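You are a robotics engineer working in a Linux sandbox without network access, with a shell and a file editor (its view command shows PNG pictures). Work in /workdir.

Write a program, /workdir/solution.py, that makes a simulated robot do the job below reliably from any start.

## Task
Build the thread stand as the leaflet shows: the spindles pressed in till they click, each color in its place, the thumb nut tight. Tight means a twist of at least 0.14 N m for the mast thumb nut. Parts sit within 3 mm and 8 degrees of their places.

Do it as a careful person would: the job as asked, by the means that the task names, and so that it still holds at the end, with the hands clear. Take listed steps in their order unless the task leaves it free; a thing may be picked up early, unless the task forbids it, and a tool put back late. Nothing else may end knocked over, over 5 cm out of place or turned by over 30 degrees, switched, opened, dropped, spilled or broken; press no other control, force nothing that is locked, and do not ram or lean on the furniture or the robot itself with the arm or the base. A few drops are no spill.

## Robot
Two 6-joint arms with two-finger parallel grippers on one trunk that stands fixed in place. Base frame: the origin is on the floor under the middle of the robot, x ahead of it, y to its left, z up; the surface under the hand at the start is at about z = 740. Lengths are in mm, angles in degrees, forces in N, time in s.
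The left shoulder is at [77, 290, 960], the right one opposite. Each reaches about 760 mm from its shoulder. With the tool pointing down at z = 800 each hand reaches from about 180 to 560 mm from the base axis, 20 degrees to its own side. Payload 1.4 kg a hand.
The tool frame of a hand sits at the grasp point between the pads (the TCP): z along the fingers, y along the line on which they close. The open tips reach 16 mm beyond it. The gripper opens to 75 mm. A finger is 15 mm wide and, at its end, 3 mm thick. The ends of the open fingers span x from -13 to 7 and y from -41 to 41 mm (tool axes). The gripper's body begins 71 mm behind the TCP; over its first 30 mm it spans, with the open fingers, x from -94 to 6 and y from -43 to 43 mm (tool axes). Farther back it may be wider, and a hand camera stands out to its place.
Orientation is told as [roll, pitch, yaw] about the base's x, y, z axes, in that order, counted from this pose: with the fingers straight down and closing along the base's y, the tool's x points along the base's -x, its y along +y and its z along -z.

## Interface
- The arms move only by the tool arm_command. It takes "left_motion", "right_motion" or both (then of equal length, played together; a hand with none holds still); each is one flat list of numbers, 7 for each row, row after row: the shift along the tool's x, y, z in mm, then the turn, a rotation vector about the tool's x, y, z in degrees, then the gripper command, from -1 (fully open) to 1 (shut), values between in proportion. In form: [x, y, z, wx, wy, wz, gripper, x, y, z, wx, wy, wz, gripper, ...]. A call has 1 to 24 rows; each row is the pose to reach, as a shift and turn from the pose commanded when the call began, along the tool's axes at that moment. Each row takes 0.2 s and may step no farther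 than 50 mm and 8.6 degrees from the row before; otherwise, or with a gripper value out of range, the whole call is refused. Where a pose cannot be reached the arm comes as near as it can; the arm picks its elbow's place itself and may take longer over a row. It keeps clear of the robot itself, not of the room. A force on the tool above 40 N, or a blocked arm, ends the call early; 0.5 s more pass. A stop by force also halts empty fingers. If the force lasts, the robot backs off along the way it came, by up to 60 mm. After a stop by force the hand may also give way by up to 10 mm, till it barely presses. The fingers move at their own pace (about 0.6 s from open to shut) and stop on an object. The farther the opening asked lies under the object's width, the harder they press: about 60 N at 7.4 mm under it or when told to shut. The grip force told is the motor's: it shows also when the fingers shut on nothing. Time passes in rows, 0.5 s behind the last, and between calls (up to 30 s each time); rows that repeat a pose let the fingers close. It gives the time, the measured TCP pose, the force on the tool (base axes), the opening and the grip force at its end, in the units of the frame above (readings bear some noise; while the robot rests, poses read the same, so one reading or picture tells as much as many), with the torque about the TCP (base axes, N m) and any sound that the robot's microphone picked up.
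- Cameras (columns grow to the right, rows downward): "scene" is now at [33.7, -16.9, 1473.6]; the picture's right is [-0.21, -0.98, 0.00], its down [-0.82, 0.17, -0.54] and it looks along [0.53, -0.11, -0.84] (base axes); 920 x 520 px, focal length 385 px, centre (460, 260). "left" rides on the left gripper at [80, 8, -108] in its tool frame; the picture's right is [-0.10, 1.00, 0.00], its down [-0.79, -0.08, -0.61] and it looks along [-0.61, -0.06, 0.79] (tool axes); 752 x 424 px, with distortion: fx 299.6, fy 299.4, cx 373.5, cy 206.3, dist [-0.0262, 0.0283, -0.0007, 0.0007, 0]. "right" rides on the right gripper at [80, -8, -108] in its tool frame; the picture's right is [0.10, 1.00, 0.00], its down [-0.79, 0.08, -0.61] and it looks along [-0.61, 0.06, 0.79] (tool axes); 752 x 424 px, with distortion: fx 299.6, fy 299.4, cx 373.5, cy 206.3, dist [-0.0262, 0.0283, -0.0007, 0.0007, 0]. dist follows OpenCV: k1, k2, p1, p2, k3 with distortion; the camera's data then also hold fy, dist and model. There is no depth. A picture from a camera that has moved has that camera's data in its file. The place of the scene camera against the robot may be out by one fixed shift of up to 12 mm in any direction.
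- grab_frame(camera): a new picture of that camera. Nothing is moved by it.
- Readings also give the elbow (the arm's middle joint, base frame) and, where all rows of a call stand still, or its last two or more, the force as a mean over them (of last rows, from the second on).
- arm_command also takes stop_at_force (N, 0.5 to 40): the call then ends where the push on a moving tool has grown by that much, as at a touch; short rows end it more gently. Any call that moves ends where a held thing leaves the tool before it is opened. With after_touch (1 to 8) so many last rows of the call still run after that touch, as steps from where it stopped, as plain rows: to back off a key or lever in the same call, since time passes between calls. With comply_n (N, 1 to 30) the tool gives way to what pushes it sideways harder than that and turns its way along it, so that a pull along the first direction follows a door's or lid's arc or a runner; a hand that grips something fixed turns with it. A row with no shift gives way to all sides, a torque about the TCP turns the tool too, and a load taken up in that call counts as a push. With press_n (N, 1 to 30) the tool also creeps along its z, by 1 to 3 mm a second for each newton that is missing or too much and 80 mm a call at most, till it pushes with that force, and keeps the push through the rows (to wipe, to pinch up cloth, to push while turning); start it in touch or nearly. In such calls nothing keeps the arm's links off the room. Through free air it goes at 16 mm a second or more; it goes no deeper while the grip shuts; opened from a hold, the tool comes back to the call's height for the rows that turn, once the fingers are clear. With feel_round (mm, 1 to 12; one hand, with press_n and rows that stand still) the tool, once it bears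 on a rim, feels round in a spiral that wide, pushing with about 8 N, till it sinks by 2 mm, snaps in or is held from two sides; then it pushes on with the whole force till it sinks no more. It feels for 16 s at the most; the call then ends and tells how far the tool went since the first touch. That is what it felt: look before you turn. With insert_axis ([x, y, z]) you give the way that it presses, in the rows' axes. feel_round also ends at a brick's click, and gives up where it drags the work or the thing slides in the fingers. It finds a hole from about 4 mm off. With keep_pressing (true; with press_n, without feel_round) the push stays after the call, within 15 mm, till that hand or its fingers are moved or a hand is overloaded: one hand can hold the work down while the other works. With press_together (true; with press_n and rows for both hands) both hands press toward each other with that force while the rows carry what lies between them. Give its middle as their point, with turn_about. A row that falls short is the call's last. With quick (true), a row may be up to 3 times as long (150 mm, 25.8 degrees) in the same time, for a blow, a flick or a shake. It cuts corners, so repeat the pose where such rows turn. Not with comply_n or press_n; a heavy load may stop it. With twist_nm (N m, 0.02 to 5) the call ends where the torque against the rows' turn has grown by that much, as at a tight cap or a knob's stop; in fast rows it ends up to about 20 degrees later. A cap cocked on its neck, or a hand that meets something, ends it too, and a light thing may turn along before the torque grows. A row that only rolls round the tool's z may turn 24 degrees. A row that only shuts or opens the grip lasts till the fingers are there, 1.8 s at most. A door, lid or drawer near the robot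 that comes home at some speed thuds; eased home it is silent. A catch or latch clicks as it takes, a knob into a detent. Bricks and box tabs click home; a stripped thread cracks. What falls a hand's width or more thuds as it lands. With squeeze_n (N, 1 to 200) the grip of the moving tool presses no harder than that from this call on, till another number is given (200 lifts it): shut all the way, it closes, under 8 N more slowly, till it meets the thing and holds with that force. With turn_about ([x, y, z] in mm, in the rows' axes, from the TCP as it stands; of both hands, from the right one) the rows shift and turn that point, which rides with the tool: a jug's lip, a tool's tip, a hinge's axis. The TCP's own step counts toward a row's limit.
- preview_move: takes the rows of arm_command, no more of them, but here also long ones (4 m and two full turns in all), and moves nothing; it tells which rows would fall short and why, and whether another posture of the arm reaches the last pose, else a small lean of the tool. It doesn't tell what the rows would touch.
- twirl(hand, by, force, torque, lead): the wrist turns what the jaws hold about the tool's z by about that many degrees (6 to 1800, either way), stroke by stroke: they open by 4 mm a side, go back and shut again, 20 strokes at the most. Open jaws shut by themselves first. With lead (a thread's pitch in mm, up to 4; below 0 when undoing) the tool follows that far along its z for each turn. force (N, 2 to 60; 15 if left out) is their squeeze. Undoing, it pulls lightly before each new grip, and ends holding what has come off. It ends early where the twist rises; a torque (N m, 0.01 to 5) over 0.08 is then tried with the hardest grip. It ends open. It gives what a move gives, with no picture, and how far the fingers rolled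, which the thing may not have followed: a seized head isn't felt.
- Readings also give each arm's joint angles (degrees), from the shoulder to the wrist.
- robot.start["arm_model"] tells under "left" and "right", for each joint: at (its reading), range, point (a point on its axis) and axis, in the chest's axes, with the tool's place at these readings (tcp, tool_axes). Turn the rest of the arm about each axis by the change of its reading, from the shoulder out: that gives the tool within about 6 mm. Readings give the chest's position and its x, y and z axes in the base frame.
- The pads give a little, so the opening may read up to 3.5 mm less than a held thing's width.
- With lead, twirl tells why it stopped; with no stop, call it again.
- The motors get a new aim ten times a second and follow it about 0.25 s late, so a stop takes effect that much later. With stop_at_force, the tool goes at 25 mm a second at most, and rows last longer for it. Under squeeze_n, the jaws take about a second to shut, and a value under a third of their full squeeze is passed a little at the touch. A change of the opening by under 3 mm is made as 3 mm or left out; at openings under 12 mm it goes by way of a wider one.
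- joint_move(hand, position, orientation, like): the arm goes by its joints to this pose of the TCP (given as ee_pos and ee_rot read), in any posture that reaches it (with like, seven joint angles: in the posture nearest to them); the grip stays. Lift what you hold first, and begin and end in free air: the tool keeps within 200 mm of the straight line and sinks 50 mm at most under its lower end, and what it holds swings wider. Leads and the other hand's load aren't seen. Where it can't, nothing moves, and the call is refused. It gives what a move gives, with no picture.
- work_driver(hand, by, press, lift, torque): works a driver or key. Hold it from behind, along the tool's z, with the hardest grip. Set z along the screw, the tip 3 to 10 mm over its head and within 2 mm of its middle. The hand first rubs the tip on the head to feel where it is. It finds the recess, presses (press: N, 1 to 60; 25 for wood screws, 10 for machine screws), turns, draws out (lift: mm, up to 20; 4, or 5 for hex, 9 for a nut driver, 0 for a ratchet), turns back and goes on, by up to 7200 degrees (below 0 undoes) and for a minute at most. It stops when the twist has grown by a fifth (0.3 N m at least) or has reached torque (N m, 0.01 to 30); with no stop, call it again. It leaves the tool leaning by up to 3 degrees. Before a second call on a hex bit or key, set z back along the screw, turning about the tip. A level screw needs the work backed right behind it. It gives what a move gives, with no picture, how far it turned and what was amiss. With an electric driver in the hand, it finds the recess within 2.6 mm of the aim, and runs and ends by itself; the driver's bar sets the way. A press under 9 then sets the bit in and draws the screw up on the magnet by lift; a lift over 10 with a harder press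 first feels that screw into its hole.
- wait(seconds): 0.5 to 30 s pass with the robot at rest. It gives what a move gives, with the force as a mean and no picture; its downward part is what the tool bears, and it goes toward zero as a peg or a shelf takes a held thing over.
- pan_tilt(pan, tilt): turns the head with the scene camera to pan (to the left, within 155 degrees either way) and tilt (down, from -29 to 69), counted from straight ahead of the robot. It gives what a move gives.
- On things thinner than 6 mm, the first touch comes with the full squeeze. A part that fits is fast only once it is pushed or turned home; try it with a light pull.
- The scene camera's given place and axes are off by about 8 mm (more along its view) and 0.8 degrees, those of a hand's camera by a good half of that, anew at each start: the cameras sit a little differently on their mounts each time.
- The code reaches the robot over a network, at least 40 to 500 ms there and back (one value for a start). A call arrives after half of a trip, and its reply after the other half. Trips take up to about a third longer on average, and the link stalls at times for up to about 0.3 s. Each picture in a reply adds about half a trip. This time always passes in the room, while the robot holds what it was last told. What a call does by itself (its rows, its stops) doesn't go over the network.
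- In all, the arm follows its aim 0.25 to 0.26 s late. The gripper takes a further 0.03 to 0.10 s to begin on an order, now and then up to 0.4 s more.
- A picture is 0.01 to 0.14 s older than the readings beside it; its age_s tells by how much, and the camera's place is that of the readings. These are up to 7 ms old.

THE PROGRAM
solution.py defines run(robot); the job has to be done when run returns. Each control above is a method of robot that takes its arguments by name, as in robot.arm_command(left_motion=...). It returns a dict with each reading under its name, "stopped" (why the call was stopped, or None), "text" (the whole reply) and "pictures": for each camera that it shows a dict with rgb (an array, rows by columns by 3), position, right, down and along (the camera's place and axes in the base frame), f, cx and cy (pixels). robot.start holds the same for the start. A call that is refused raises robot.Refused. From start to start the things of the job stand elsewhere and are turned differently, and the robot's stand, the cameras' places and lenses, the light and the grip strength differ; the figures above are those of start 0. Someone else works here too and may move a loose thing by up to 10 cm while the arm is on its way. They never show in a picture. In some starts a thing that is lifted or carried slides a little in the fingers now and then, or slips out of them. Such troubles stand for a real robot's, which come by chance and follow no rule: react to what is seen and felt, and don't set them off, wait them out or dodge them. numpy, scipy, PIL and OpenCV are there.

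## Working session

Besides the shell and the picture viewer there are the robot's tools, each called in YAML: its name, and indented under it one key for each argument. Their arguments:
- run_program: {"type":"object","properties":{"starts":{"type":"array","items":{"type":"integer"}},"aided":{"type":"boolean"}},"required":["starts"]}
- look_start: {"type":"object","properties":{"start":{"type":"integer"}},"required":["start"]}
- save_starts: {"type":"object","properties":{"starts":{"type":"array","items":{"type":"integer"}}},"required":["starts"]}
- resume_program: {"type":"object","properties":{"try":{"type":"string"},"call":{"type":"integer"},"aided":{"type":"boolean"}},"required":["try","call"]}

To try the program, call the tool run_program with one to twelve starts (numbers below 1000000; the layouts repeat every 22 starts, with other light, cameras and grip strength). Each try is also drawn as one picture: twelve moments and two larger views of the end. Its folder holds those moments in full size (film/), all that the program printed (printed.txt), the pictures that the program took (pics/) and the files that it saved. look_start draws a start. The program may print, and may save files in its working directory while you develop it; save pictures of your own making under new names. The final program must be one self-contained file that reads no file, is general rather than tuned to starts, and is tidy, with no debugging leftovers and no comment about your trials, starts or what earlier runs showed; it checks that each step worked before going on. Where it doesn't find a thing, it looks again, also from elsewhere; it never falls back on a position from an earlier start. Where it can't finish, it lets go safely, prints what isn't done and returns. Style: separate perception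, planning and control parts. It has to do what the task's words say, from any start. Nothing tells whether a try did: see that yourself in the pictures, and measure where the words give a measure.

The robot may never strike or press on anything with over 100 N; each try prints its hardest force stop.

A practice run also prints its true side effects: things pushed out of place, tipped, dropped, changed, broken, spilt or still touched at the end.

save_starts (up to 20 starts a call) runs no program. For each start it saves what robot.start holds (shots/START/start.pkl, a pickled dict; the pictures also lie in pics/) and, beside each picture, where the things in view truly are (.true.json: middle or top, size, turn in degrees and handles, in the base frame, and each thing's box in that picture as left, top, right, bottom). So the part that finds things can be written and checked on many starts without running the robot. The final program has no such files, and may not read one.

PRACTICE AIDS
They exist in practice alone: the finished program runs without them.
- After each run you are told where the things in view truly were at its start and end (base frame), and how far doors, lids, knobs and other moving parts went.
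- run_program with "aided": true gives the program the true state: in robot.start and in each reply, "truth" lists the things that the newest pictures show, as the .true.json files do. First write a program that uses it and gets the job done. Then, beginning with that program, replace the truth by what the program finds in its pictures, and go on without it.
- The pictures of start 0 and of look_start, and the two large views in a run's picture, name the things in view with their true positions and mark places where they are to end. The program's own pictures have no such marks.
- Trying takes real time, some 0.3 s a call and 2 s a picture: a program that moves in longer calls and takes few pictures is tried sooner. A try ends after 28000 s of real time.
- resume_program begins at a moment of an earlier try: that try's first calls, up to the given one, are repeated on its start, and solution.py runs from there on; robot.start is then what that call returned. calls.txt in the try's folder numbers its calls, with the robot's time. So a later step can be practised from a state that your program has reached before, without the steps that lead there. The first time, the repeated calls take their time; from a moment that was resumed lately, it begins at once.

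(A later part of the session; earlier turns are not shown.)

```bash
cd /workdir && cat src/c_things.py src/e_calibration.py
```

```text
from functools import lru_cache
import numpy as np
from a_geometry import *
from c_shapes import *

# ======================================================================== the gripper and the kit

FULL_OPENING = 75.0
FINGERTIP = np.array([7.0, 0, 15.2])  # the edge of the shut fingers that is lowest when they point down and outward
FOREARM_RADIUS = 55.0
FOREARM = Shape().rod((0, 0, -40), (0, 0, 290), FOREARM_RADIUS)


def camera_mount(side):
    along, right = unit([-0.6093, -0.06 * side, 0.7906]), unit([-0.0977 * side, 0.9952, 0])
    down = unit(np.cross(along, right))
    return pose(np.c_[np.cross(down, along), down, along], (81.2, 7.3 * side, -107.9))


def finger_outline(opening):
    """The edges of the fingers that the hand's camera sees clearly, in the tool's frame."""
    corners = np.array([(8.4, 22.3, -48), (7.3, 7.8, -10.7), (7.6, 2.85, 15.8), (7.6, 0, 15.8), (-6, 0, 14.8),
                        (-43.6, 1.8, -30)]) + opening / 2 * Y
    return Shape().outline(corners, closed=False).outline(corners * (1, -1, 1), closed=False)


@lru_cache(None)
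def gripper_shape(opening):
    """The fingers and the gripper's body, in the tool's frame."""
    sections = [((-6, 7.5), 3, 15.7), ((-27.5, 7.5), 8, -10.5), ((-64, 8.5), 25, -54)]
    shape = Shape()
    for side in (-1, 1):
        for pair in zip(sections, sections[1:]):
            shape.hull([(x, side * (opening / 2 + y), z) for xs, thick, z in pair for x in xs for y in (0, thick)])
    shape.block((-94, 9), (-opening / 2 - 26, opening / 2 + 26), (-75, -54))
    return shape.block((-94, 9), (-46, 46), (-100, -66))


@lru_cache(None)
def hand_shape(side, opening):
    """All that moves with the tool and may hit things, with some room to spare round the camera and the wrist."""
    shape, mount = Shape(), camera_mount(side)
    for corners in gripper_shape(opening).corners:
        shape.hull(corners)
    shape.block((-12, 12), (-12, 12), (-26, -1), mount).rod((-20, 0, -135), apply(mount, -14 * Z), 8)
    return shape.rod((-44, 0, -100), (-44, 0, -140), 40).rod((-44, 0, -135), (-44, 0, -200), 88)


# The world's frame lies on the parts board, under the middle of the base as it is laid out;
# x points away from the robot. The base's own frame starts out the same.
TABLE = -11.0
BOARD_X, BOARD_Y = (-76.3, 183.0), (-359.7, 359.7)
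RACK_SEATS = [at(-31.5, y, 16.0) for y in (168.0, 210.0, 252.0)]
MAST_ON_BEARERS = pose(turn_about(X, 90), (133.5, 290.5, 14.0))
BAR_ON_BEARERS = at(153.0, -200.0, 8.0)

SPINDLE_SEATS = [at(-25.5, y, 18.0) for y in (75.0, 0.0, -75.0)]
BOBBIN_SEAT, PIN_TOP = at(38.5, -80.0, 22.0), 39.5
MAST_SEAT, SOCKET_TOP = at(38.5, 0.0, 10.0), 40.0
SPINDLE_FOOT, SPINDLE_TOP, COLLAR, FLANGE = -14.0, 74.0, 4.0, 4.0
MAST_SHOULDER, TENON_TOP, STUD_TOP, BAR_THICKNESS = 191.0, 198.0, 211.0, 8.0
THREAD_START = 5.5  # how far above the bar the nut takes on the thread


def base_shape():
    shape = Shape().box((-56.5, 18.2), (-109.8, 109.8), (2.7, 18)).box((18.2, 56), (-109.8, 109.8), (2.7, 9.7))
    for seat in SPINDLE_SEATS:
        shape.rim(4.25, 18, seat[:2, 3])
    shape.box((25.6, 51.4), (-12.9, 12.9), (9.7, SOCKET_TOP)).rectangle((32.1, 44.9), (-6.4, 6.4), SOCKET_TOP)
    pin = BOBBIN_SEAT[:2, 3]
    return shape.frustum((7.8, 9.7), (7.8, 22), pin).frustum((2.65, 22), (2.65, PIN_TOP), pin)


def bar_shape():
    shape = Shape().box((-9, 9), (-88, 88), (0, BAR_THICKNESS)).rectangle((-4.35, 4.35), (-4.35, 4.35), BAR_THICKNESS)
    for root, eye in ((75, 75), (-12, 0), (-75, -75)):
        shape.rod((-9, root, 4), (-59, eye, 4), 1.3).rod((-64, eye, 2.8), (-64, eye, 5.2), 6.2)
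        shape.rim(6, 4.5, (-64, eye)).rim(4, 4.5, (-64, eye))
    return shape


BASE = base_shape()
BOARD = Shape().box(BOARD_X, BOARD_Y, (TABLE, -0.2), foot=False).box((-43.4, -19.4), (150.2, 270.1), (0, 15.8))
BOARD_PLAN = Shape().block(BOARD_X, BOARD_Y, (-999, 999))
RACK = Shape().block((-43.4, -19.4), (150.2, 270.1), (0, 15.8))
BEARERS = Shape()
for bearer_xs, bearer_y in (((118, 149), 245), ((118, 149), 135), ((125, 168), -155), ((125, 168), -245)):
    BEARERS.block(bearer_xs, (bearer_y - 3.5, bearer_y + 3.5), (0, 8))
TABLE_TOP = Shape().block((-900, 900), (-1200, 1200), (TABLE - 100, TABLE))
BEYOND_TABLE = Shape().block((-500, 600), (630, 900), (TABLE, 220)).block((-500, 600), (720, 900), (TABLE, 370))
TRUNK = (Shape().block((-200, 60), (-50, 50), (700, 1400))  # in the robot's frame
         .block((-200, 180), (-420, 420), (856, 897))
         .rod((60, 300, 893), (60, 300, 1010), 64).rod((60, -300, 893), (60, -300, 1010), 64))


def support_level(point):
    on_board = BOARD_X[0] < point[0] < BOARD_X[1] and BOARD_Y[0] < point[1] < BOARD_Y[1]
    return 0.0 if on_board else TABLE


class Grip:
    """A way to hold a part: the point on it that lies depth beyond the TCP, and the tool's angles in the part's frame.

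    Fingers that close with a cant or a twist turn the part till it lies flat on the pads; span is the room that it
    takes up between them at first. A makeshift grip only serves to move the part to a handier place.
    """

    def __init__(self, point, width, depth, tilt, lean=0.0, azimuth=0.0, cant=0.0, twist=0.0, span=None, cost=0.0,
                 makeshift=False):
        R = turn_about(Z, azimuth) @ turn_about(X, lean) @ turn_about(-Y, tilt) @ DOWN
        self.holding = pose(R, point) @ at(0, 0, -depth)
        self.closing = moved(self.holding, np.array([0, 0, 0, cant, 0, twist]), point)
        self.width, self.span, self.cant, self.twist = width, span or width, cant, twist
        self.cost, self.makeshift = cost, makeshift

    def fits(self, opening):
        """Whether fingers that stop at this opening hold the part as meant."""
        return opening > 2.5 if self.width is None else max(self.width - 4.5, self.width / 4) < opening < self.width + 3


def scoops(height, span, depth):
    """Grips that take a round part anyhow, from whatever side a hand can reach."""
    return [Grip(height * Z, None, depth, tilt, lean, span=span, cost=20, makeshift=True)
            for tilt in range(-165, 181, 15) for lean in steps(80, 20)]


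def over_tips(height, depth, tilt):
    """The point on a part's axis at which a grip keeps the fingertips at this height."""
    return Z * (height + (15.7 - depth) * abs(np.cos(np.radians(tilt))) + 7.5 * abs(np.sin(np.radians(tilt))))


def depth_for(overlap, tilt):
    """The depth of a grip at which the fingertips reach so far past a part's axis."""
    length, width = (15.7, 7.5) if tilt < 90 else (15.2, 6.0)
    return length - (overlap - width * abs(np.cos(np.radians(tilt)))) / np.sin(np.radians(tilt))


def tilt_cost(tilt, best=35):
    return ((tilt - best) / 25) ** 2 if 0 <= tilt <= 70 else 4.0


class Kind:
    """A sort of part.

    play is the room that the open fingers leave it on each side; wobble, the degrees by which it may lie askew on the
    pads; slack, the mm and degrees by which it may be off when seated. entries are the heights above its seat at which
    it meets an opening, and touch is the force that feels it into them. rests maps the tilts at which it may be set
    down to the tilts at which it then lies. shades bounds the logarithm of its brightness over that of the table.
    symmetry counts the turns about its axis that leave it the same.
    """

    def __init__(self, name, shape, grips, squeeze, play, wobble, slack, entries, rests, touch=2.5, shades=(-3, 3),
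                 symmetry=36):
        self.name, self.shape, self.grips, self.squeeze, self.play = name, shape, grips, squeeze, play
        self.wobble, self.slack, self.rests, self.shades = wobble, slack, rests, shades
        self.entries, self.entry, self.touch = entries, entries[0], touch
        self.sound = np.array([not grip.makeshift for grip in grips])
        self.round = symmetry > 4
        self.stands = self.round and 0 in rests
        self.turns = pose(turn_about(Z, np.arange(symmetry) * 360 / symmetry))

    def like(self, goal, T):
        """Of the poses in which such a part looks as it does at goal, the one nearest to T."""
        if self.round:
            return pose(swing(axis_of(T), axis_of(goal)) @ axes_of(T), place_of(goal))
        goals = goal @ self.turns
        return goals[norm(difference(goals, T)[:, 3:]).argmin()]

    def lying(self, point, R):
        """The pose of such a part, turned by R, on a level support at point."""
        lowest = (self.shape.samples @ R.T)[:, 2].min()
        return pose(R, np.array(point, float) - (R @ self.shape.middle) * (1, 1, 0) - lowest * Z)

    def resting(self, point, tilt, azimuth):
        return self.lying(point, turn_about(Z, azimuth) @ turn_about(Y, tilt))

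    def usual_rests(self):
        """The poses in which such a part mostly lies, round the origin."""
        tilt = min(self.rests)
        return [self.resting(np.zeros(3), tilt, azimuth)
                for azimuth in range(0, 1 if self.round and not tilt else 360, 6)]


# The logarithms of red over green and of green over blue.
TINTS = {"red": (1.0, 0.05), "yellow": (0.18, 1.0), "blue": (-0.35, -0.5), "purple": (0.35, -0.6), None: (0.0, 0.02)}
COLOURS = ("red", "yellow", "blue")
LOW_TILTS, ALL_TILTS = range(0, 66, 5), range(-170, 181, 10)
STEEP_TILTS = [tilt for tilt in ALL_TILTS if tilt not in LOW_TILTS]

BOBBIN = Kind(
    "bobbin",
    Shape().frustum((10.25, 0), (10.25, 1)).frustum((9.8, 1), (9.8, 10.6), rims=(False, False))
    .frustum((10.25, 10.6), (10.25, 11.6)).rim(3.1, 0).rim(3.1, 11.6),
    [Grip(over_tips(1, 11, tilt), 20.5, 11, tilt, cost=tilt_cost(tilt, 25)) for tilt in LOW_TILTS]
    + [Grip(5.8 * Z, 20.5, 9, tilt, cost=4) for tilt in ALL_TILTS] + scoops(5.8, 24, 11),
    squeeze=20, play=7, wobble=2, slack=(0.3, 0.5), entries=[PIN_TOP - BOBBIN_SEAT[2, 3]], rests={0: 0, 25: 0, 90: 90})
NUT = Kind(
    "thumb nut",
    Shape().frustum((7, 0), (7, 5)).frustum((14.4, 5), (14.4, 14), rims=(True, False))
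    .frustum((14.4, 14), (13.6, 15), rims=(False, True)).rim(3.9, 15).rim(3.9, 0),
    [Grip(over_tips(2, 10, tilt), 28, 10, tilt, cost=tilt_cost(tilt)) for tilt in LOW_TILTS]
    + [Grip(10 * Z, 28, depth, tilt, cost=4, makeshift=True) for tilt in ALL_TILTS for depth in (6, 12.5)]
    + scoops(10, 32, 11),
    squeeze=25, play=7, wobble=2, slack=((0.3, 0.3, 3), 1), rests={0: 0, 20: 0, 90: 90}, shades=(-4, -0.65),
    entries=[STUD_TOP - MAST_SHOULDER - BAR_THICKNESS - THREAD_START], touch=1.5)
HOLDER = Kind(
    "cone holder",
    Shape().frustum((21, 0), (21, FLANGE)).frustum((11.25, FLANGE), (9.85, 26.3), rims=(True, False))
    .frustum((9.85, 26.3), (8.5, 28.6), rims=(False, True)).rim(5.1, 28.6).rim(5.1, 0),
    [Grip(over_tips(height, depth, tilt), 21, depth, tilt, cost=tilt_cost(tilt) + cost)
     for tilt in LOW_TILTS for height, depth, cost in ((7, 6, 0), (13, 10, 2))]
    + [Grip(19 * Z, 21, 8, tilt, cost=3, makeshift=True) for tilt in ALL_TILTS]
    + [Grip(height * Z, 21, depth, tilt, cant=cant, span=21 + abs(cant) / 4, cost=(cant / 25) ** 2 + depth / 2,
            makeshift=True)
       for tilt in range(20, 90, 3) for cant in (-40, -30, -18, 0, 18, 30, 40)
       for height, depth in ((21, 9), (25, 11), (26, 13))]
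    + scoops(14, 44, 11),
    squeeze=20, play=6, wobble=1.5, slack=(0.4, 0.5), entries=[SPINDLE_TOP - COLLAR], rests={0: 0, 28: 0, 115: 115},
    touch=2.0, shades=(-0.15, 3))
CONE = Kind(
    "cone",
    Shape().frustum((22.1, 4.3), (16.6, 54), rims=(True, False)).frustum((16.6, 54), (15, 57), rims=(False, True))
    .frustum((9.7, 57), (9.7, 62)).rim(7.3, 62).frustum((14.5, 0), (14.5, 4.3), rims=(True, False)).rim(12, 0),
    [Grip(height * Z, 45 - 0.22 * height, 4, tilt, cost=tilt_cost(tilt)) for tilt in [*LOW_TILTS, *STEEP_TILTS]
     for height in (30, 40)] + scoops(30, 60, 8),
    squeeze=25, play=8, wobble=2.5, slack=(1, 2), entries=[SPINDLE_TOP - COLLAR - FLANGE], rests={0: 0, 96.3: 96.3})
SPINDLE = Kind(
    "spindle",
    Shape().frustum((4, -12.7), (4, 0)).frustum((8, 0), (8, COLLAR)).frustum((4, COLLAR), (4, 72), rims=(True, False))
    .frustum((4, 72), (2.2, SPINDLE_TOP), rims=(False, True)),
    [Grip(height * Z, 8, 4, tilt, cost=tilt_cost(tilt) + cost) for tilt in range(15, 66, 5)
     for height, cost in ((38, 0), (52, 0.5))]
    + [Grip(height * Z, 8, depth, tilt, cost=tilt_cost(tilt) + depth / 2) for tilt in range(55, 71, 3)
       for height in (26, 38) for depth in (11, 13)]
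    + [Grip(height * Z, 8, depth_for(overlap, tilt), tilt, cant=cant, span=8 + abs(cant) / 3, makeshift=True,
            cost=4 + (cant / 20) ** 2 + abs(height - 30) / 15 + ((tilt - 90) / 40) ** 2)
       for tilt in range(40, 141, 10) for height, overlap in ((16, 5.6), (30, 5), (55, 3.7)) for cant in steps(60, 20)],
    squeeze=60, play=8, wobble=0.7, slack=(0, 0), entries=[-SPINDLE_FOOT], rests={93: 93})
MAST = Kind(
    "mast",
    Shape().box((-6, 6), (-6, 6), (1, MAST_SHOULDER)).box((-4, 4), (-4, 4), (MAST_SHOULDER, TENON_TOP))
    .frustum((2.9, TENON_TOP), (2.9, STUD_TOP)),
    [Grip(height * Z, 12, depth, tilt, twist=twist,
          cost=((tilt - 60) / 40) ** 2 + (twist / 25) ** 2 + abs(height - 95) / 40 + (depth - 5) / 8)
     for tilt in range(50, 131, 10) for height in (75, 95, 112, 130) for depth in (5, 10, 12)
     for twist in (-36, -30, -24, -12, 0, 12, 24, 30, 36)],
    squeeze=60, play=9, wobble=0.5, slack=(0.2, (0.6, 0.6, 1.5)), entries=[SOCKET_TOP - MAST_SEAT[2, 3]],
    rests={90: 90}, symmetry=4)
BAR = Kind(
    "guide bar",
    bar_shape(),
    [Grip((-24, -8.4, 4), 2.5, depth, tilt, lean, azimuth=-13.5, cost=tilt_cost(tilt, 40) + (lean / 30) ** 2 + cost)
     for tilt in LOW_TILTS for lean in steps(40, 10) for depth, cost in ((8, 0), (13, 3))],
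    squeeze=50, play=8, wobble=3, slack=(0.3, (0.7, 0.7, 2.5)), rests={0: 0}, shades=(-0.15, 3), symmetry=1,
    entries=[STUD_TOP - MAST_SHOULDER, TENON_TOP - MAST_SHOULDER], touch=1.5)

FINISHED_STAND = [(MAST.shape, MAST_SEAT), (BAR.shape, MAST_SEAT @ at(0, 0, MAST_SHOULDER)),
                  *((kind.shape, seat @ at(0, 0, z)) for seat in SPINDLE_SEATS
                    for kind, z in ((SPINDLE, 0), (CONE, COLLAR + FLANGE)))]
import numpy as np
from a_geometry import *
from b_kinematics import *
from c_things import *
from d_fitting import *

# ======================================================================== perception: where a hand truly is


class Calibration:
    """Turns an arm's readings into its true pose in the world's frame.

    A Kalman filter over the arm's errors. Its last six states hold what is left over near the latest posture.
    """

    LOCAL_SPAN = 30.0

    def __init__(self, chain, robot_base, q):
        self.chain, self.robot_base = chain, robot_base
        self.posture, self.anchor, self.play = q, q, np.zeros(6)
        count = self.features(q).shape[-1]
        self.mean, self.covariance = np.zeros(count), np.eye(count)

    def follow(self, q):
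        """Keeps track of the side of its backlash that each joint lies on."""
        self.play = np.clip(self.play + (q - self.posture) / 0.2, -1, 1)
        self.posture = q

    def features(self, q):
        """For each error of the arm, the twist that one standard deviation of it gives the tool."""
        T, points, axes = self.chain.forward(q)
        p = place_of(T)[..., None, :]
        same = np.broadcast_to(np.eye(3), axes_of(T).shape)

        def shifts(directions):
            return np.concatenate([directions, 0 * directions], -1)

        def turns(about, through):
            return np.concatenate([np.radians(np.cross(about, p - through)), about], -1)

        joints = turns(axes, points)
        waves = [size * joints * wave(np.radians(rate * q))[..., None]
                 for rate, size in ((2, 0.6), (4, 0.2)) for wave in (np.sin, np.cos)]
        stretch = [3.0 * shifts(same) * (p - (450, 0, 880))[..., i, None] / 100 for i in range(3)]
        rows = [2.5 * joints, 15.0 * shifts(same), turns(same, points[..., :1, :]), *waves, *stretch,
                2.0 * shifts(np.swapaxes(axes_of(T), -1, -2)), 0.07 * joints * self.play[:, None],
                0.9 * shifts(same), 0.15 * turns(same, p)]
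        rows = np.concatenate(rows, -2).reshape(*q.shape[:-1], -1, 2, 3) @ axes_of(self.robot_base).T
        return np.swapaxes(rows.reshape(*q.shape[:-1], -1, 6), -1, -2)

    def _kept(self, q):
        """For each state, how much of it still holds at this posture."""
        kept = np.ones((*q.shape[:-1], len(self.mean)))
        kept[..., -6:] = np.exp(-norm(q - self.anchor) / self.LOCAL_SPAN)[..., None]
        return kept

    def error(self, q):
        return (self.features(q) @ (self.mean * self._kept(q))[..., None])[..., 0]

    def true_pose(self, reading):
        return nudged(self.robot_base @ reading, self.error(self.chain.nearest(reading)))

    def reading_for(self, T, rounds=3):
        """The reading at which the tool truly is at T."""
        to_robot = inverse(self.robot_base)
        reading = to_robot @ nudged(T, -self.error(self.posture))
        for _ in range(rounds):
            reading = to_robot @ nudged(T, -self.error(self.chain.nearest(reading)))
        return reading

    def spread(self):
        """Moves the filter on to the present posture, and gives the covariance of the tool's twist there."""
        kept = self._kept(self.posture) * np.r_[np.ones(len(self.mean) - 6), np.full(6, 0.97)]
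        self.mean = self.mean * kept
        self.covariance = self.covariance * np.outer(kept, kept) + np.diag(1 - kept ** 2)
        self.anchor = self.posture
        features = self.features(self.posture)
        return features @ self.covariance @ features.T

    def loosen(self):
        """Allows for a far greater error near the present posture."""
        self.covariance[-6:, -6:] += 9 * np.eye(6)

    def learn(self, twist, covariance):
        """Takes in a twist of the tool that was fitted with spread() as its prior, and the covariance left."""
        features = self.features(self.posture)
        prior = features @ self.covariance @ features.T
        gain = self.covariance @ features.T @ np.linalg.inv(prior)
        self.mean = self.mean + gain @ twist
        self.covariance = self.covariance - gain @ (prior - covariance) @ gain.T


def find_camera_mount(view, side, opening):
    """Where the camera sits on the gripper, from the fingers in its picture; None if they don't show well."""
    view.camera = camera_mount(side)
    freedom = Freedom(np.zeros(3), scatter(5, 0.4))
    fingers = Body(finger_outline(opening), np.eye(4), freedom)
    starts = [search(view, [fingers], {freedom: np.r_[axis_of(view.camera) * depth, 0, 0, 0]}, freedom, 30)
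              for depth in steps(15, 3)]
    fit = Fit([view], [fingers], best_of(starts, 1)[0])
    return inverse(fit.pose(fingers)) @ view.camera if fit.support() > 0.55 else None


def anchor(view, bodies, others, guesses=()):
    """Fits the view's camera, which may be far off, to the bodies; guesses are more twists to start from."""
    freedom, sight = view.freedoms[0], axis_of(view.camera)
    shift, angle = np.sqrt(np.diag(freedom.covariance).reshape(2, 3).mean(1))
    starts, blurs = [{}, *guesses], (4, 3, 2, 1)
    if shift > 2 or angle > 0.5:
        twists = [np.r_[sight * depth + np.radians(roll) * np.cross(sight, freedom.pivot - view.eye), sight * roll]
                  for depth, roll in zip(*grid(steps(2 * shift, 8), steps(2 * angle, 2.5)))]
        reach = min(5 * shift + 12 * angle, 70)
        starts += best_of([search(view, bodies, {freedom: twist}, freedom, reach, others, 7) for twist in twists], 3)
        blurs = (6, *blurs)
    return max((Fit([view], bodies, start, others, blurs, 4.0) for start in starts), key=lambda fit: fit.merit)
```

```bash
cd /workdir && cat src/g_planning.py
```

```text
import copy
from itertools import product
import numpy as np
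from scipy.sparse.csgraph import dijkstra
from a_geometry import *
from c_things import *
from f_world import *

# ======================================================================== planning

BACK_OFF = 50.0
LIFT = 30.0
REGRIP_COST = 7.0
PINCH_OPENING = 24.0


def backed(tools, distance):
    """The tools drawn back and upward from what lies between their fingers."""
    closing = tools[..., :3, 1]
    upward = unit(Z - closing[..., 2:] * closing)
    return shifted(tools, distance * unit(upward - axis_of(tools)))


def cheapest(plans):
    """Of pairs of a cost and a plan, the plan that costs least; None if none can be done."""
    cost, plan = min(plans, key=lambda pair: pair[0], default=(np.inf, None))
    return plan if np.isfinite(cost) else None


def opening_for(kind, grip):
    return float(min(2 * round(grip.span / 2 + kind.play), FULL_OPENING))


def forearm_gaps(arm, postures, obstacles):
    joints = apply(arm.calibration.robot_base, arm.chain.forward(postures)[1])
    points = np.concatenate([np.linspace(joints[:, 2], joints[:, 3], 8), joints[None, :, 4]])
    return np.array([shape.distance(apply(inverse(T), points)).min(0) - FOREARM_RADIUS for shape, T, _ in obstacles])


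def posture_costs(arm, world, tools, without, least_slack):
    q = arm.postures_for(tools)
    slack = arm.chain.slack(q)
    cost = (np.maximum(14 - slack, 0) / 7) ** 2
    cost += ((q[:, 4] - 90) / 45) ** 2 + (q[:, 5] / 100) ** 2 + (q[:, 0] / 50) ** 4
    cost += sum(8 * np.exp(-(norm(q - snag) / 30) ** 2) for snag in arm.snags)
    cost[slack < least_slack] = np.inf
    free = np.isfinite(cost)
    if free.any():
        cost[free] += np.where(forearm_gaps(arm, q[free], world.obstacles(arm, *without)).min(0) > 5, 0, np.inf)
    return cost


def crowding_costs(shape, poses, world, without, room=0.0):
    """What it costs for the shape to be at each of the poses; it may come close to the supports."""
    cost = np.zeros(len(poses))
    for other, where, doubt in [(*support, None) for support in world.supports()] + world.obstacles(*without):
        free = np.isfinite(cost)
        gaps = shape.gaps(poses[free], other, where, room + (1.0 if doubt is None else 10 + doubt)) - room
        if doubt is None:
            cost[free] += np.where(gaps > 0.2, 0, np.inf)
        else:
            cost[free] += np.where(gaps > 1 + doubt / 4, (np.maximum(10 + doubt - gaps, 0) / 7) ** 2, np.inf)
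    return cost


def holding_costs(arm, world, part, T, tools, openings, rise, least_slack):
    """What it costs for the arm to be at each tool pose by the part at T, to raise it, and to back off from it."""
    without = [part, *world.arms]
    stations = [tools, backed(tools, BACK_OFF), shifted(tools, rise * Z), backed(tools, 20),
                shifted(tools, rise / 2 * Z)]
    cost = np.zeros(len(tools))
    for station in stations[:3]:
        free = np.isfinite(cost)
        if free.any():
            cost[free] = np.maximum(cost[free], posture_costs(arm, world, station[free], without, least_slack))
    for opening in np.unique(openings):
        hand = hand_shape(arm.side, opening)
        chosen = np.flatnonzero(np.isfinite(cost) & (openings == opening))
        crowding = np.zeros(len(chosen))
        for i, station in enumerate(stations):
            free = np.isfinite(crowding)
            poses = station[chosen[free]]
            here = crowding_costs(hand, poses, world, without)
            if i in (0, 1, 3) and part is not arm.held:
                here[hand.gaps(poses, part.shape, T, 1.0) < 0.2] = np.inf
            crowding[free] = np.maximum(crowding[free], here)
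        cost[chosen] += crowding
        free = chosen[np.isfinite(crowding)]
        for support in world.supports()[1:]:  # a finger that passes close by an edge may land on it
            cost[free] += 2 * (4 - hand.gaps(shifted(tools[free], 4 * Z), *support, 4.0))
    return cost


class Access:
    """For each of a part's grips, the tool's pose and what it costs an arm to take the part at T, or leave it there."""

    def __init__(self, arm, world, part, T, taking, wanted=True, rise=LIFT, least_slack=1.5):
        kind = part.kind
        tools = T @ kind.turns @ np.array([grip.closing if taking else grip.holding for grip in kind.grips])[:, None]
        openings = np.broadcast_to([[opening_for(kind, grip)] for grip in kind.grips], tools.shape[:2])
        outward = unit((place_of(T) - arm.shoulder) * (1, 1, 0))
        tried = (axis_of(tools)[..., 2] < 0.2) & (tools[..., :3, 0] @ unit(outward + Z) < 0.3) & np.c_[wanted]
        costs = np.full(tried.shape, np.inf)
        costs[tried] = holding_costs(arm, world, part, T, tools[tried], openings[tried], rise, least_slack)
        if taking and kind is SPINDLE:
            turned = np.isfinite(costs) & np.c_[[grip.cant != 0 for grip in kind.grips]]
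            gripped = (tools @ inverse(np.array([grip.holding for grip in kind.grips]))[:, None])[turned]
            costs[turned] += crowding_costs(part.shape, shifted(gripped, 5 * Z), world, [part, *world.arms])
        self.arm, self.T, self.costs = arm, T, costs.min(1)
        self.usable = np.isfinite(self.costs)
        self.tools = tools[np.arange(len(tools)), costs.argmin(1)]


class Transfer:
    """Picking a part up and putting it down, with one arm and one grip."""

    def __init__(self, part, pick, place, final):
        costs = pick.costs + place.costs + [grip.cost + 3 * part.shunned.count(grip) for grip in part.kind.grips]
        best = costs.argmin()
        self.arm, self.grip, self.cost, self.final = pick.arm, part.kind.grips[best], costs[best], final
        self.tool_on_part, self.goal = inverse(pick.T) @ pick.tools[best], place.T


def free_spots(world, part, arm):
    """Places on a level support, handy for the arm, that have room for the part and the hand."""
    xs, ys = grid(range(300, 521, 20), range(-400, 401, 20))
    points = apply(arm.calibration.robot_base, np.c_[xs, ys, 0 * xs])
    points[:, 2] = [support_level(point) for point in points]
    room = np.abs(BOARD_PLAN.distance(points)) + 25
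    for shape, T, doubt in [(BEARERS, np.eye(4), 0), (RACK, np.eye(4), 0), *world.obstacles(part, *world.arms)]:
        room = np.minimum(room, shape.distance(apply(inverse(T), points + 12 * Z)) - doubt)
    reach = norm((points - arm.shoulder)[:, :2])
    costs = (np.maximum(part.shape.radius + 70 - room, 0) / 15) ** 2 + ((reach - 400) / 50) ** 2
    costs += norm(points - part.middle) / 200
    spots = []
    for point in points[np.argsort(costs)]:
        if len(spots) < 3 and all(norm(point - spot) > 110 for spot in spots):
            spots.append(point)
    return spots


def plan_staging(world, part, places=(), limit=np.inf):
    """The best transfer to a free spot, given the accesses to the goal; None unless all in all it costs under limit."""
    kind, best = part.kind, None
    handy = np.array([grip.cost < 1 for grip in kind.grips])
    picks = [Access(arm, world, part, part.T, True) for arm in world.arms]
    for tilt, last_tilt in kind.rests.items():
        azimuths = [0] if tilt == 0 and kind.round else range(0, 360, 30)
        for pick in (pick for pick in picks if pick.usable.any()):
            for spot in free_spots(world, part, pick.arm)[:3 if len(azimuths) == 1 else 2]:
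                for azimuth in azimuths:
                    rest, lying = kind.resting(spot, tilt, azimuth), kind.resting(spot, last_tilt, azimuth)
                    first = Transfer(part, pick, Access(pick.arm, world, part, rest, False, pick.usable), False)
                    if first.cost + REGRIP_COST >= limit:
                        continue
                    again = [Access(arm, world, part, lying, True, kind.sound) for arm in world.arms]
                    onward = [Transfer(part, *pair, True).cost for pair in zip(again, places)]
                    onward += [3 * REGRIP_COST + access.costs[handy].min() for access in again] + [9 * REGRIP_COST]
                    if first.cost + REGRIP_COST + min(onward) < limit:
                        best, limit = first, first.cost + REGRIP_COST + min(onward)
        if best and limit < 9 * REGRIP_COST:
            break
    return best


def plan_transfer(world, part, goal, rise):
    """The first transfer on the cheapest way to bring the part to its goal, or None."""
    places = [Access(arm, world, part, goal, False, part.kind.sound, rise, 4.0) for arm in world.arms]
    direct = min((Transfer(part, Access(place.arm, world, part, part.T, True, place.usable), place, True)
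                  for place in places), key=lambda transfer: transfer.cost)
    is_good = direct.cost < (1.5 if part.kind.round else 4) * REGRIP_COST
    staging = None if is_good else plan_staging(world, part, places, direct.cost)
    return staging or (direct if np.isfinite(direct.cost) else None)


def stays_handy(world, part, stand):
    """Whether a hand could still take the part well with all of the stand (shapes and poses) built."""
    later = copy.copy(world)
    later.fixtures = world.fixtures + stand
    later.parts = [other for other in world.parts if other.kind is part.kind]
    return any(Access(arm, later, part, part.T, True, part.kind.sound).costs.min() < 4 for arm in world.arms)


def plan_placing(arm, world, goal, rise):
    """The best of the goal's like poses for the part as it now lies in the hand, or None."""
    part = arm.held
    goals = goal @ part.kind.turns
    openings = np.full(len(goals), arm.release_opening)
    costs = holding_costs(arm, world, part, goal, goals @ inverse(arm.in_hand), openings, rise, 1.5)
    return goals[costs.argmin()] if np.isfinite(costs.min()) else None


def plan_parting(arm, world, is_urgent):
    """A pose at a free spot in which the arm can leave what it holds: at rest or, if need be, low over it; or None."""
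    part, azimuths = arm.held, range(0, 360, 30)
    spots = free_spots(world, part, arm)
    goals = [part.kind.resting(spot, tilt, azimuth) for tilt in part.kind.rests for spot in spots
             for azimuth in azimuths[:1 if part.kind.round and not tilt else None]]
    goals += [part.kind.lying(spot + height * Z, turn_about(Z, azimuth) @ axes_of(part.T))
              for height in (0, 10, 25) for spot in spots for azimuth in azimuths if is_urgent]
    return next((goal for goal in goals if plan_placing(arm, world, goal, LIFT) is not None), None)


def reach_to(world, points):
    """How far out from the nearer shoulder the points are."""
    return np.min([norm((points - arm.shoulder)[..., :2]) for arm in world.arms], 0)


def is_far_out(world, part):
    """Whether a round part stands so far out that no hand gets a good grip on it."""
    if not (part.kind.round and part.level) or reach_to(world, part.middle) < 640:
        return False
    costs = [grip.cost for grip in part.kind.grips]
    return min((Access(arm, world, part, part.T, True).costs + costs).min() for arm in world.arms) > 4.5


class Shove:
    """Moving a part without a grip: the arm's shut fingertips go from tip along the way, bearing down with load N."""

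    def __init__(self, arm, world, part, tip, way, load, tilts):
        without = [part, *world.arms]
        azimuths, tilts, leans = grid(bearing(part.middle - arm.shoulder) + steps(30, 10), tilts, steps(45, 15))
        axes = turn_about(Z, azimuths) @ turn_about(X, leans) @ turn_about(-Y, tilts) @ DOWN
        tools = pose(axes, tip) @ at(*-FINGERTIP)
        is_clear = gripper_shape(0).gaps(tools, part.shape, part.T, 2.0) > (-3 if load else 1)
        costs, crowding = np.where(is_clear, (leans / 25) ** 2, np.inf), np.zeros(len(tools))
        for share, rise in ((0, 0), (1, 0), (0.5, 0), (0, LIFT), (1, LIFT), (0.25, 0), (0.75, 0)):
            free = np.isfinite(costs + crowding)
            if free.any():
                hand = hand_shape(arm.side, PINCH_OPENING if rise else 0)
                station = shifted(tools[free], share * way + rise * Z)
                costs[free] += 0.7 * posture_costs(arm, world, station, without, 1.5)
                crowding[free] = np.maximum(crowding[free], crowding_costs(hand, station, world, without))
        costs += 1.5 * crowding + np.minimum(crowding, 2) ** 2
        self.arm, self.tool, self.way, self.load, self.cost = arm, tools[costs.argmin()], way, load, 0.6 * costs.min()


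def plan_drag(world, part):
    """A shove by the top of a part that lies far out, which draws it nearer; or None."""
    top = (*part.middle[:2], apply(part.T, part.shape.samples)[:, 2].max())
    plans = []
    for arm in world.arms:
        angles, lengths = grid(bearing(arm.shoulder - part.middle) + steps(70, 10), range(15, 61, 5))
        ways = lengths[:, None] * heading(angles)
        gains = reach_to(world, part.middle) - norm((part.middle + ways - arm.shoulder)[:, :2])
        for share in (0.5, 1.1):
            gains -= crowding_costs(part.shape, shifted(part.T, share * ways + Z), world, [part, *world.arms])
        gains[[support_level(part.middle + 1.3 * way) != support_level(part.middle) for way in ways]] = -np.inf
        if gains.max() > 6:
            drag = Shove(arm, world, part, top, ways[gains.argmax()], 2.0, range(45, 80, 2))
            plans.append((drag.cost - gains.max() / 4, drag))
    return cheapest(plans)


def handiness(world, part, points):
    """For each place where the part's middle might be, the room round it, less some for being far from the arms."""
    things = [(RACK, np.eye(4), 0), *world.obstacles(part, *world.arms)]
    room = 0
    for height, enough in ((0, 40), (60, 90)):
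        gaps = [shape.distance(apply(inverse(T), points + height * Z)) for shape, T, _ in things]
        room += np.min(gaps, 0).clip(0, enough)
    return room - ((reach_to(world, points) - 400) / 25) ** 2


def plan_push(world, part):
    """A shove against the side of a part that is hemmed in, which brings it more into the open; or None."""
    angles, lengths = grid(bearing(axis_of(part.T)) + np.arange(0, 360, 20), (25, 50, 85, 130))
    ways, body = lengths[:, None] * heading(angles), apply(part.T, part.shape.samples) - part.middle
    gains = handiness(world, part, part.middle + ways) - handiness(world, part, part.middle[None])
    for shape, T, *_ in world.supports() + world.obstacles(part, *world.arms):
        for share in np.linspace(0.125, 1, 8):
            gains[part.shape.gaps(shifted(part.T, share * ways + 3 * Z), shape, T, 1.0) < -1.5] = -np.inf
    plans = []
    for gain, way in sorted(zip(gains, ways), key=lambda pair: -pair[0]):
        if gain > 3 and sum(np.isfinite(cost) for cost, _ in plans) < 4:
            extent = -(body[np.abs(np.cross(body, unit(way))[:, 2]) < 9] @ unit(way)).min()
            for arm, run_up, height in product(world.arms, (7, 16), (-3, 1)):
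                tip = part.middle - (extent + run_up) * unit(way) + height * Z
                push = Shove(arm, world, part, tip, way + run_up * unit(way), 0.0, range(0, 66, 8))
                plans.append((push.cost - gain / 8 + height / 2, push))
    return cheapest(plans)


def plan_strokes(world, nut):
    """An arm, and the grip and the turns about the nut's axis with which it can best turn the nut clockwise."""
    plans, without = [], [nut, *world.arms]
    for arm in world.arms:
        angles = bearing(place_of(nut.T) - arm.shoulder) + steps(90, 3)[::-1]
        for tilt in (45, 50, 55, 60, 65, 70):
            grip = Grip(over_tips(4.5, 7, tilt), 28, 7, tilt)
            tools = pose(turn_about(Z, angles), place_of(nut.T)) @ grip.holding
            costs = posture_costs(arm, world, tools, without, 7.0)
            costs += crowding_costs(hand_shape(arm.side, opening_for(NUT, grip)), tools, world, without)
            free = np.flatnonzero(np.isfinite(costs))
            arc = max(np.split(free, np.flatnonzero(np.diff(free) > 1) + 1), key=len)
            while len(arc) > 38:
                arc = arc[1:] if costs[arc[0]] > costs[arc[-1]] else arc[:-1]
            if len(arc) > 8:
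                plans.append((tilt / 5 - len(arc), (arm, grip, angles[arc[0]], angles[arc[-1]])))
    return cheapest(plans)


def plan_pinch(world, bar, goal):
    """An arm and a tool pose at which its fingers shut on an outer wire of the bar, with the bar at goal; or None."""
    grips = [Grip((-48, y, 4), 2.5, 8, tilt, lean, cost=tilt_cost(tilt, 55) + (lean / 20) ** 2)
             for y in (-75, 75) for tilt in range(30, 71, 10) for lean in (-15, 0, 15)]
    tools = goal @ np.array([grip.holding for grip in grips])
    openings = np.full(len(tools), PINCH_OPENING)
    plans = []
    for arm in world.arms:
        costs = holding_costs(arm, world, bar, goal, tools, openings, 0.0, 3.0)
        plans += [(cost + grip.cost, (arm, tool)) for grip, tool, cost in zip(grips, tools, costs)]
    return cheapest(plans)


def plan_lookout(arm, world, target, subjects=(), sights=(), elevation=55.0, distance=200.0):
    """Tool poses from which the camera sees the target well, from other sides than sights; each after its cost."""
    azimuths, tilts, dips, distances = grid(bearing(target - arm.shoulder) + steps(75, 15), range(0, 76, 15), (12, 24),
                                            (180, 225, 290, 360))
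    tools = tool_pose(np.zeros(3), azimuths, tilts)
    cameras = tools @ arm.mount
    lines = (axes_of(cameras) @ turn_about(X, dips))[..., 2]
    eyes = target - distances[:, None] * lines
    tools = shifted(tools, eyes - place_of(cameras))
    costs = posture_costs(arm, world, tools, (), 4.0) + np.abs(distances - distance) / 50
    costs += ((90 - angle_between(lines, -Z) - elevation) / 25) ** 2
    for sight in sights:
        costs += (np.maximum(np.abs(angle_between(lines, sight) - 90) - 35, 0) / 12) ** 2
    for probe in target + 8 * np.r_[np.eye(3), -np.eye(3)[:2]]:
        hidden = [shape.hides(apply(inverse(T), probe), apply(inverse(T), eyes))
                  for shape, T in world.occluders(*subjects) + world.grippers(arm)]
        costs += 1.5 * np.any(hidden, 0)
    free = np.isfinite(costs)
    costs[free] += crowding_costs(arm.shape, tools[free], world, [arm], room=12.0)
    return [(costs[i], arm, tools[i]) for i in np.flatnonzero(np.isfinite(costs))]


def plan_route(arm, world, goal):
    """Postures that lead the arm, and what it holds, to the goal posture clear of everything; or None."""
    routes = (route_with_room(arm, world, goal, *room) for room in ((20, 50, 0.2), (14, 15, 0.12), (7, 5, 0.05)))
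    return next((route for route in routes if route), None)


def route_with_room(arm, world, goal, room, headroom, slope):
    """A route that keeps room mm from things and headroom more over the supports.

    From its ends it gains that room by the slope.
    """
    start = arm.posture
    bodies = [(arm.shape, np.eye(4))] + ([(arm.held.shape, arm.in_hand)] if arm.held else [])
    obstacles = [(*support, headroom) for support in world.supports()[:2]] + world.obstacles(arm, arm.held)
    snags = [snag for snag in arm.snags if min(norm(snag - start), norm(snag - goal)) > 15]

    def gaps(postures):
        tools = arm.tools_at(postures)
        return np.r_[[shape.gaps(tools @ offset, other, where, room + doubt) - doubt
                      for shape, offset in bodies for other, where, doubt in obstacles],
                     forearm_gaps(arm, postures, obstacles)]

    end_gaps, end_tools = gaps(np.array([start, goal])), arm.tools_at(np.array([start, goal]))

    def is_clear(postures):
        apart = np.maximum(norm(place_of(arm.tools_at(postures))[:, None] - place_of(end_tools)) - 15, 0)
        needed = np.minimum((end_gaps[:, None] - 1.5 + slope * apart).min(-1), room - 0.1)
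        return np.all([*(gaps(postures) >= needed), *(norm(postures - snag) > 12 for snag in snags)], 0)

    def is_open(a, b):
        return is_clear(np.linspace(a, b, int(np.abs(b - a).max() / 2) + 3)).all()

    if is_open(start, goal):
        return [start, goal]
    ends = [shifted(T, up * Z + back * way) for T in end_tools
            for way in (unit((arm.shoulder - place_of(T)) * (1, 1, 0)), -axis_of(T))
            for up, back in ((50, 0), (90, 30), (150, 80), (25, 60), (90, 140), (220, 140))]
    random = np.random.default_rng(room)
    detours = random.normal(size=(40, 6)) * (12, 18, 18, 20, 15, 25) - (0, 15, 0, 0, 0, 0)
    scattered = np.linspace(start, goal, 40) + detours
    nodes = np.unique(np.r_[arm.postures_for(np.array(ends)), scattered], axis=0)
    nodes = nodes[arm.chain.slack(nodes) > 1]
    nodes = np.r_[[start, goal], nodes[is_clear(nodes)]]
    lengths = norm((nodes[:, None] - nodes) * (1, 1, 0.8, 0.5, 0.5, 0.3)) + 8
    checked = set()
    for _ in range(120):
        distances, before = dijkstra(lengths, directed=False, indices=1, return_predecessors=True)
        if not np.isfinite(distances[0]):
            break
        route = [0]
        while route[-1] != 1:
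            route.append(before[route[-1]])
        unchecked = (leg for leg in zip(route, route[1:]) if leg not in checked)
        blocked = next((leg for leg in unchecked if not is_open(*nodes[list(leg)])), None)
        if blocked is None:
            return list(nodes[route])
        checked.update(zip(route, route[1:route.index(blocked[1])]))
        lengths[blocked] = lengths[blocked[::-1]] = 0
    return None
```

```bash
cd /workdir && cat src/f_world.py src/h_control.py
```

```text
import numpy as np
from a_geometry import *
from c_things import *
from d_fitting import *

# ======================================================================== what is known of the room


class Mishap(Exception):
    """Something didn't go as planned."""


class Part:
    """One part of the kit. T is its pose, None while it is lost; doubt says within how many mm that is known.

    A part lies level if its height and tilt follow from its support. It has a place once it sits on the stand.
    Grips that have failed on it are shunned. backdrop is the head's latest picture in which its pose was known.
    """

    def __init__(self, kind, T=None, doubt=12.0, colour=None):
        self.kind, self.shape, self.T, self.doubt, self.colour = kind, kind.shape, T, doubt, colour
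        self.name = f"{colour} {kind.name}" if colour else kind.name
        self.level, self.place, self.has_to_click, self.shunned = True, None, kind is SPINDLE, []
        self.backdrop, self.lost_at, self.dead_ends = None, np.zeros(3), []

    def lose(self):
        self.T, self.lost_at = None, self.whereabouts

    def suspect(self, T):
        """Takes the part to lie roughly at T."""
        self.T, self.level, self.doubt = T, True, 12.0

    @property
    def whereabouts(self):
        return self.lost_at if self.T is None else self.middle

    @property
    def middle(self):
        return apply(self.T, self.shape.middle)


class Place:
    """Where a part belongs: at an offset from the part that carries it, or from the base."""

    def __init__(self, offset, host=None):
        self.offset, self.host = offset, host


class World:
    def __init__(self):
        self.base, self.base_covariance = np.eye(4), scatter((0.3, 0.3, 0), (0, 0, 0.1))
        self.parts, self.seated, self.arms, self.clutter, self.fixtures = [], [], [], [], []
        self.head = None

    def base_was_touched(self):
        self.base_covariance = self.base_covariance + scatter((1.5, 1.5, 0), (0, 0, 0.7))

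    def move_base(self, T):
        for part in self.seated:
            part.T = T @ inverse(self.base) @ part.T
        self.base, self.base_covariance = T, scatter((3, 3, 0), (0, 0, 1.5))

    @property
    def bars(self):
        """The guide bar, once it sits on the mast."""
        return [part for part in self.seated if part.kind is BAR]

    def skew_of(self, part):
        return difference(part.T, self.base)[5]

    def level_at(self, point):
        """The height of what a loose part would come to rest on from here."""
        for bar in self.bars:
            x, y, z = apply(inverse(bar.T), point)
            if abs(x) < 20 and abs(y) < 90 and z > 0:
                return bar.T[2, 3] + BAR_THICKNESS
        x, y, _ = apply(inverse(self.base), point)
        on_base = abs(x) < 56 and abs(y) < 110
        return self.base[2, 3] + (18.0 if x < 18 else 9.7) if on_base else support_level(point)

    def seat(self, part, place):
        part.T, part.place, part.doubt = self.pose_of(place), place, 1.0
        self.seated.append(part)

    def unseat(self, part):
        part.place, part.doubt = None, 12.0
        self.seated.remove(part)

    def pose_of(self, place):
        return (place.host.T if place.host else self.base) @ place.offset

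    def placed(self, *without):
        return [part for part in self.parts if part.T is not None and part not in without]

    def holder_of(self, part):
        return next((arm for arm in self.arms if arm.held is part), None)

    def occluders(self, *without):
        return [(part.shape, part.T) for part in self.placed(*without)]

    def grippers(self, *without):
        return [(gripper_shape(round(arm.opening)), arm.tool) for arm in self.arms if arm not in without]

    def supports(self):
        return [(TABLE_TOP, np.eye(4)), (BOARD, np.eye(4)), (BEARERS, np.eye(4))]

    def obstacles(self, *without):
        """Shapes, their poses, and how much extra room to leave them."""
        return ([(BASE, self.base, 0.0)] + [(*thing, 0.0) for thing in self.clutter + self.fixtures]
                + [(part.shape, part.T, part.doubt) for part in self.placed(*without)]
                + [(*body, 12.0) for arm in self.arms if arm not in without for body in arm.bodies])
import numpy as np
from scipy.spatial.transform import Rotation
from a_geometry import *
from b_kinematics import *
from c_things import *
from d_fitting import *
from e_calibration import *
from f_world import *

# ======================================================================== control: the arms


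class Link:
    """The robot's controls, its latest readings, and what its microphone picked up."""

    def __init__(self, robot):
        self.robot, self.readings, self.arms, self.heard = robot, robot.start, [], []

    def call(self, name, **arguments):
        try:
            reply = getattr(self.robot, name)(**arguments)
        except self.robot.Refused as refusal:
            raise Mishap(f"{name} was refused: {refusal}")
        self.heard += [line for line in reply["text"].splitlines() if line.startswith("heard")]
        if "left_ee_pos" in reply:
            self.readings = reply
            for arm in self.arms:
                arm.update()
        return reply

    @property
    def has_heard_click(self):
        return any("snap" in sound or "click" in sound for sound in self.heard)

    def view(self, camera):
        return View(self.call("grab_frame", camera=camera)["pictures"][camera])


class Head:
    """The camera on the robot's head, and its pose in the world's frame."""

    def __init__(self, link, camera):
        self.link, self.camera = link, camera

    def view(self):
        """A picture with the arms masked out."""
        view = self.link.view("scene")
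        view.camera = self.camera
        for arm in self.link.arms:
            for body in arm.bodies:
                view.blocked |= view.silhouette(*body, grow=8)
        return view


class Arm:
    """One arm with its gripper and camera. Poses are true poses in the world's frame, but for the reading and the aim.

    snags are the postures at which it was held up by something unforeseen.
    """

    STIFFNESS = np.array([80, 80, 80, 10, 10, 10.0])  # of the joints, in N m per radian

    def __init__(self, link, name):
        self.link, self.name = link, name
        self.side = 1 if name == "left" else -1
        self.chain, self.mount = Chain(self.side), camera_mount(self.side)
        self.held, self.in_hand, self.as_gripped = None, None, None
        self.held_width, self.has_slid = 0.0, False
        self.release_opening, self.snags = FULL_OPENING, []
        self.aim, self.grip = self._reading(), -1.0
        self.calibration = Calibration(self.chain, np.eye(4), self.chain.solve(self.aim))
        self.update()
        link.arms.append(self)

    def read(self, key):
        return np.array(self.link.readings[f"{self.name}_{key}"], float)

    def _reading(self):
        turn = Rotation.from_euler("xyz", self.read("ee_rot"), degrees=True).as_matrix()
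        return pose(turn @ DOWN, self.read("ee_pos"))

    def update(self):
        self.reading, self.opening = self._reading(), float(self.read("grip_width"))
        self.posture = self.chain.nearest(self.reading)
        self.calibration.follow(self.posture)
        self.tool = self.calibration.true_pose(self.reading)
        if self.held:
            self.held.T = self.tool @ self.in_hand

    def hold(self, part, in_hand):
        self.held, self.in_hand, self.as_gripped = part, in_hand, in_hand
        self.held_width, self.has_slid = self.opening, False
        self.update()

    def check_hold(self):
        if self.held and self.opening < self.held_width / 3:
            part, self.held = self.held, None
            part.lose()
            raise Mishap(f"the {part.name} slipped out of the {self.name} hand")

    @property
    def shape(self):
        return hand_shape(self.side, round(self.opening))

    @property
    def bodies(self):
        """The hand and the forearm: their shapes and poses."""
        elbow, wrist = apply(self.calibration.robot_base, self.chain.forward(self.posture)[1][2:4])
        return [(self.shape, self.tool), (FOREARM, pose(swing(Z, wrist - elbow), elbow))]

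    @property
    def shoulder(self):
        return apply(self.calibration.robot_base, self.chain.points[0])

    def postures_for(self, tools):
        return self.chain.solve(self.calibration.reading_for(tools, rounds=2))

    def tools_at(self, postures):
        return nudged(self.calibration.robot_base @ self.chain.forward(postures)[0], self.calibration.error(postures))

    def view(self):
        """A picture from the hand's camera, with the gripper masked out."""
        view = self.link.view(self.name)
        view.camera = self.tool @ self.mount
        view.blocked |= view.silhouette(gripper_shape(round(self.opening)), self.tool, grow=3)
        return view

    def play(self, aims, **options):
        """Sends the arm through these aims, one row each. Gives the reason if it was stopped on the way."""
        aims = self.chain.forward(self.chain.nearest(np.asarray(aims)))[0]
        for first in range(0, len(aims), 24):
            stopped = self._send(inverse(self.aim) @ aims[first:first + 24], **options)
            self.aim = aims[first:first + 24][-1]
            if stopped:
                if self.held:
                    self._send(pose(p=np.zeros((4, 3))))  # fingers that have lost their hold shut meanwhile
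                self.aim = self.reading
                self.jump(self.reading)
            self.check_hold()
            if stopped:
                return stopped
        return None

    def _send(self, rows, **options):
        rows = np.c_[place_of(rows), turn_of(axes_of(rows)), np.full(len(rows), self.grip)]
        reply = self.link.call("arm_command", **{self.name + "_motion": rows.ravel().tolist()}, **options)
        return reply["stopped"] or ("a pose is out of reach" if "out of reach" in reply["text"] else None)

    def must_play(self, aims, **options):
        stopped = self.play(aims, **options)
        if stopped:
            self.snags.append(self.posture)
            raise Mishap(f"the {self.name} arm was stopped: {stopped}")

    def jump(self, reading):
        """Goes by the joints to a reading, which also makes the commanded pose known exactly."""
        q = self.chain.nearest(reading)
        reading = self.chain.forward(q)[0]
        angles = Rotation.from_matrix(axes_of(reading) @ DOWN).as_euler("xyz", degrees=True)
        reply = self.link.call("joint_move", hand=self.name, position=place_of(reading).tolist(),
                               orientation=angles.tolist(), like=[q[0], q[1], 0.0, *q[2:]])
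        self.aim = self.reading if reply["stopped"] else reading

    def follow(self, route):
        """Goes through the postures after the first, straight in the joints."""
        start = self.chain.nearest(self.aim)
        for end in route[1:]:
            way = self.chain.forward(np.linspace(start, end, 21))[0]
            moves = difference(way[1:], way[:-1])
            length = 20 * max(norm(moves[:, :3]).max() / 40, norm(moves[:, 3:]).max() / 7.5)
            pieces = int(length / 14) + 1
            shares = np.concatenate([(piece + eased(length / pieces)) / pieces for piece in range(pieces)])
            for postures in np.split(start + np.outer(shares, end - start), pieces):
                self.must_play(self.chain.forward(postures)[0])
            start = end

    def nudge(self, twist, pace=8.0):
        """Moves the aim by a twist in the robot's axes, in rows of pace mm at most."""
        shares = eased(max(norm(twist[:3]), 4 * norm(twist[3:])) / pace)
        self.must_play(nudged(self.aim, np.outer(shares, twist)))

    def glide(self, T, pace=8.0):
        """Sends the tool straight to T."""
        self.nudge(difference(self.calibration.reading_for(T), self.aim), pace)

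    def relax(self):
        """Takes the push off what the hand touches."""
        self.nudge(difference(self.reading, self.aim), pace=5.0)

    @property
    def lead(self):
        """The pose that fine moves go by: that of the held part, else that of the tool."""
        return self.held.T if self.held else self.tool

    def correct(self, twist, pace=3.0):
        """Moves the aim by as much as should give the lead this twist."""
        target = moved(self.tool, twist, place_of(self.lead))
        self.nudge(difference(self.calibration.reading_for(target), self.reading), pace)

    def shift(self, by, pace=8.0):
        self.correct(np.r_[by, 0, 0, 0], pace)

    def settle(self, T, across=0.6, along=2.0, tries=6):
        """Corrects the aim till the lead is at T."""
        for _ in range(tries):
            miss = difference(T, self.lead)
            if norm(miss[:2]) < across and abs(miss[2]) < along and norm(miss[3:]) < 0.8:
                break
            if norm(miss[:3]) > 45:
                raise Mishap(f"the {self.name} hand isn't where it was sent")
            self.correct(miss * (0.8, 0.8, 0.6, 0.7, 0.7, 0.7))

    def loaded(self, aims, forces):
        """The aims at which the soft joints push with these forces while the lead is where the given aims have it."""
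        q = self.chain.nearest(aims)
        T, points, axes = self.chain.forward(q)
        levers = np.cross(axes, place_of(T @ inverse(self.tool) @ self.lead)[..., None, :] - points) / 1000
        torques = (levers * (forces @ axes_of(self.calibration.robot_base))[..., None, :]).sum(-1)
        return self.chain.forward(q + np.degrees(torques / self.STIFFNESS))[0]

    def open_to(self, opening, then=()):
        self.grip = float(np.clip(1 - 2 * opening / FULL_OPENING, -1, 1))
        self.must_play([self.aim, *then])

    def close(self, force, then=()):
        self.grip = 1.0
        self.must_play([self.aim, self.aim, *then], squeeze_n=force)

    def close_and_twist(self, force, aims, torque):
        """Grips and goes through the aims. Tells whether the torque against their turn grew to this."""
        self.grip = 1.0
        return "torque" in (self.play([self.aim, self.aim, *aims], squeeze_n=force, twist_nm=torque) or "")
```

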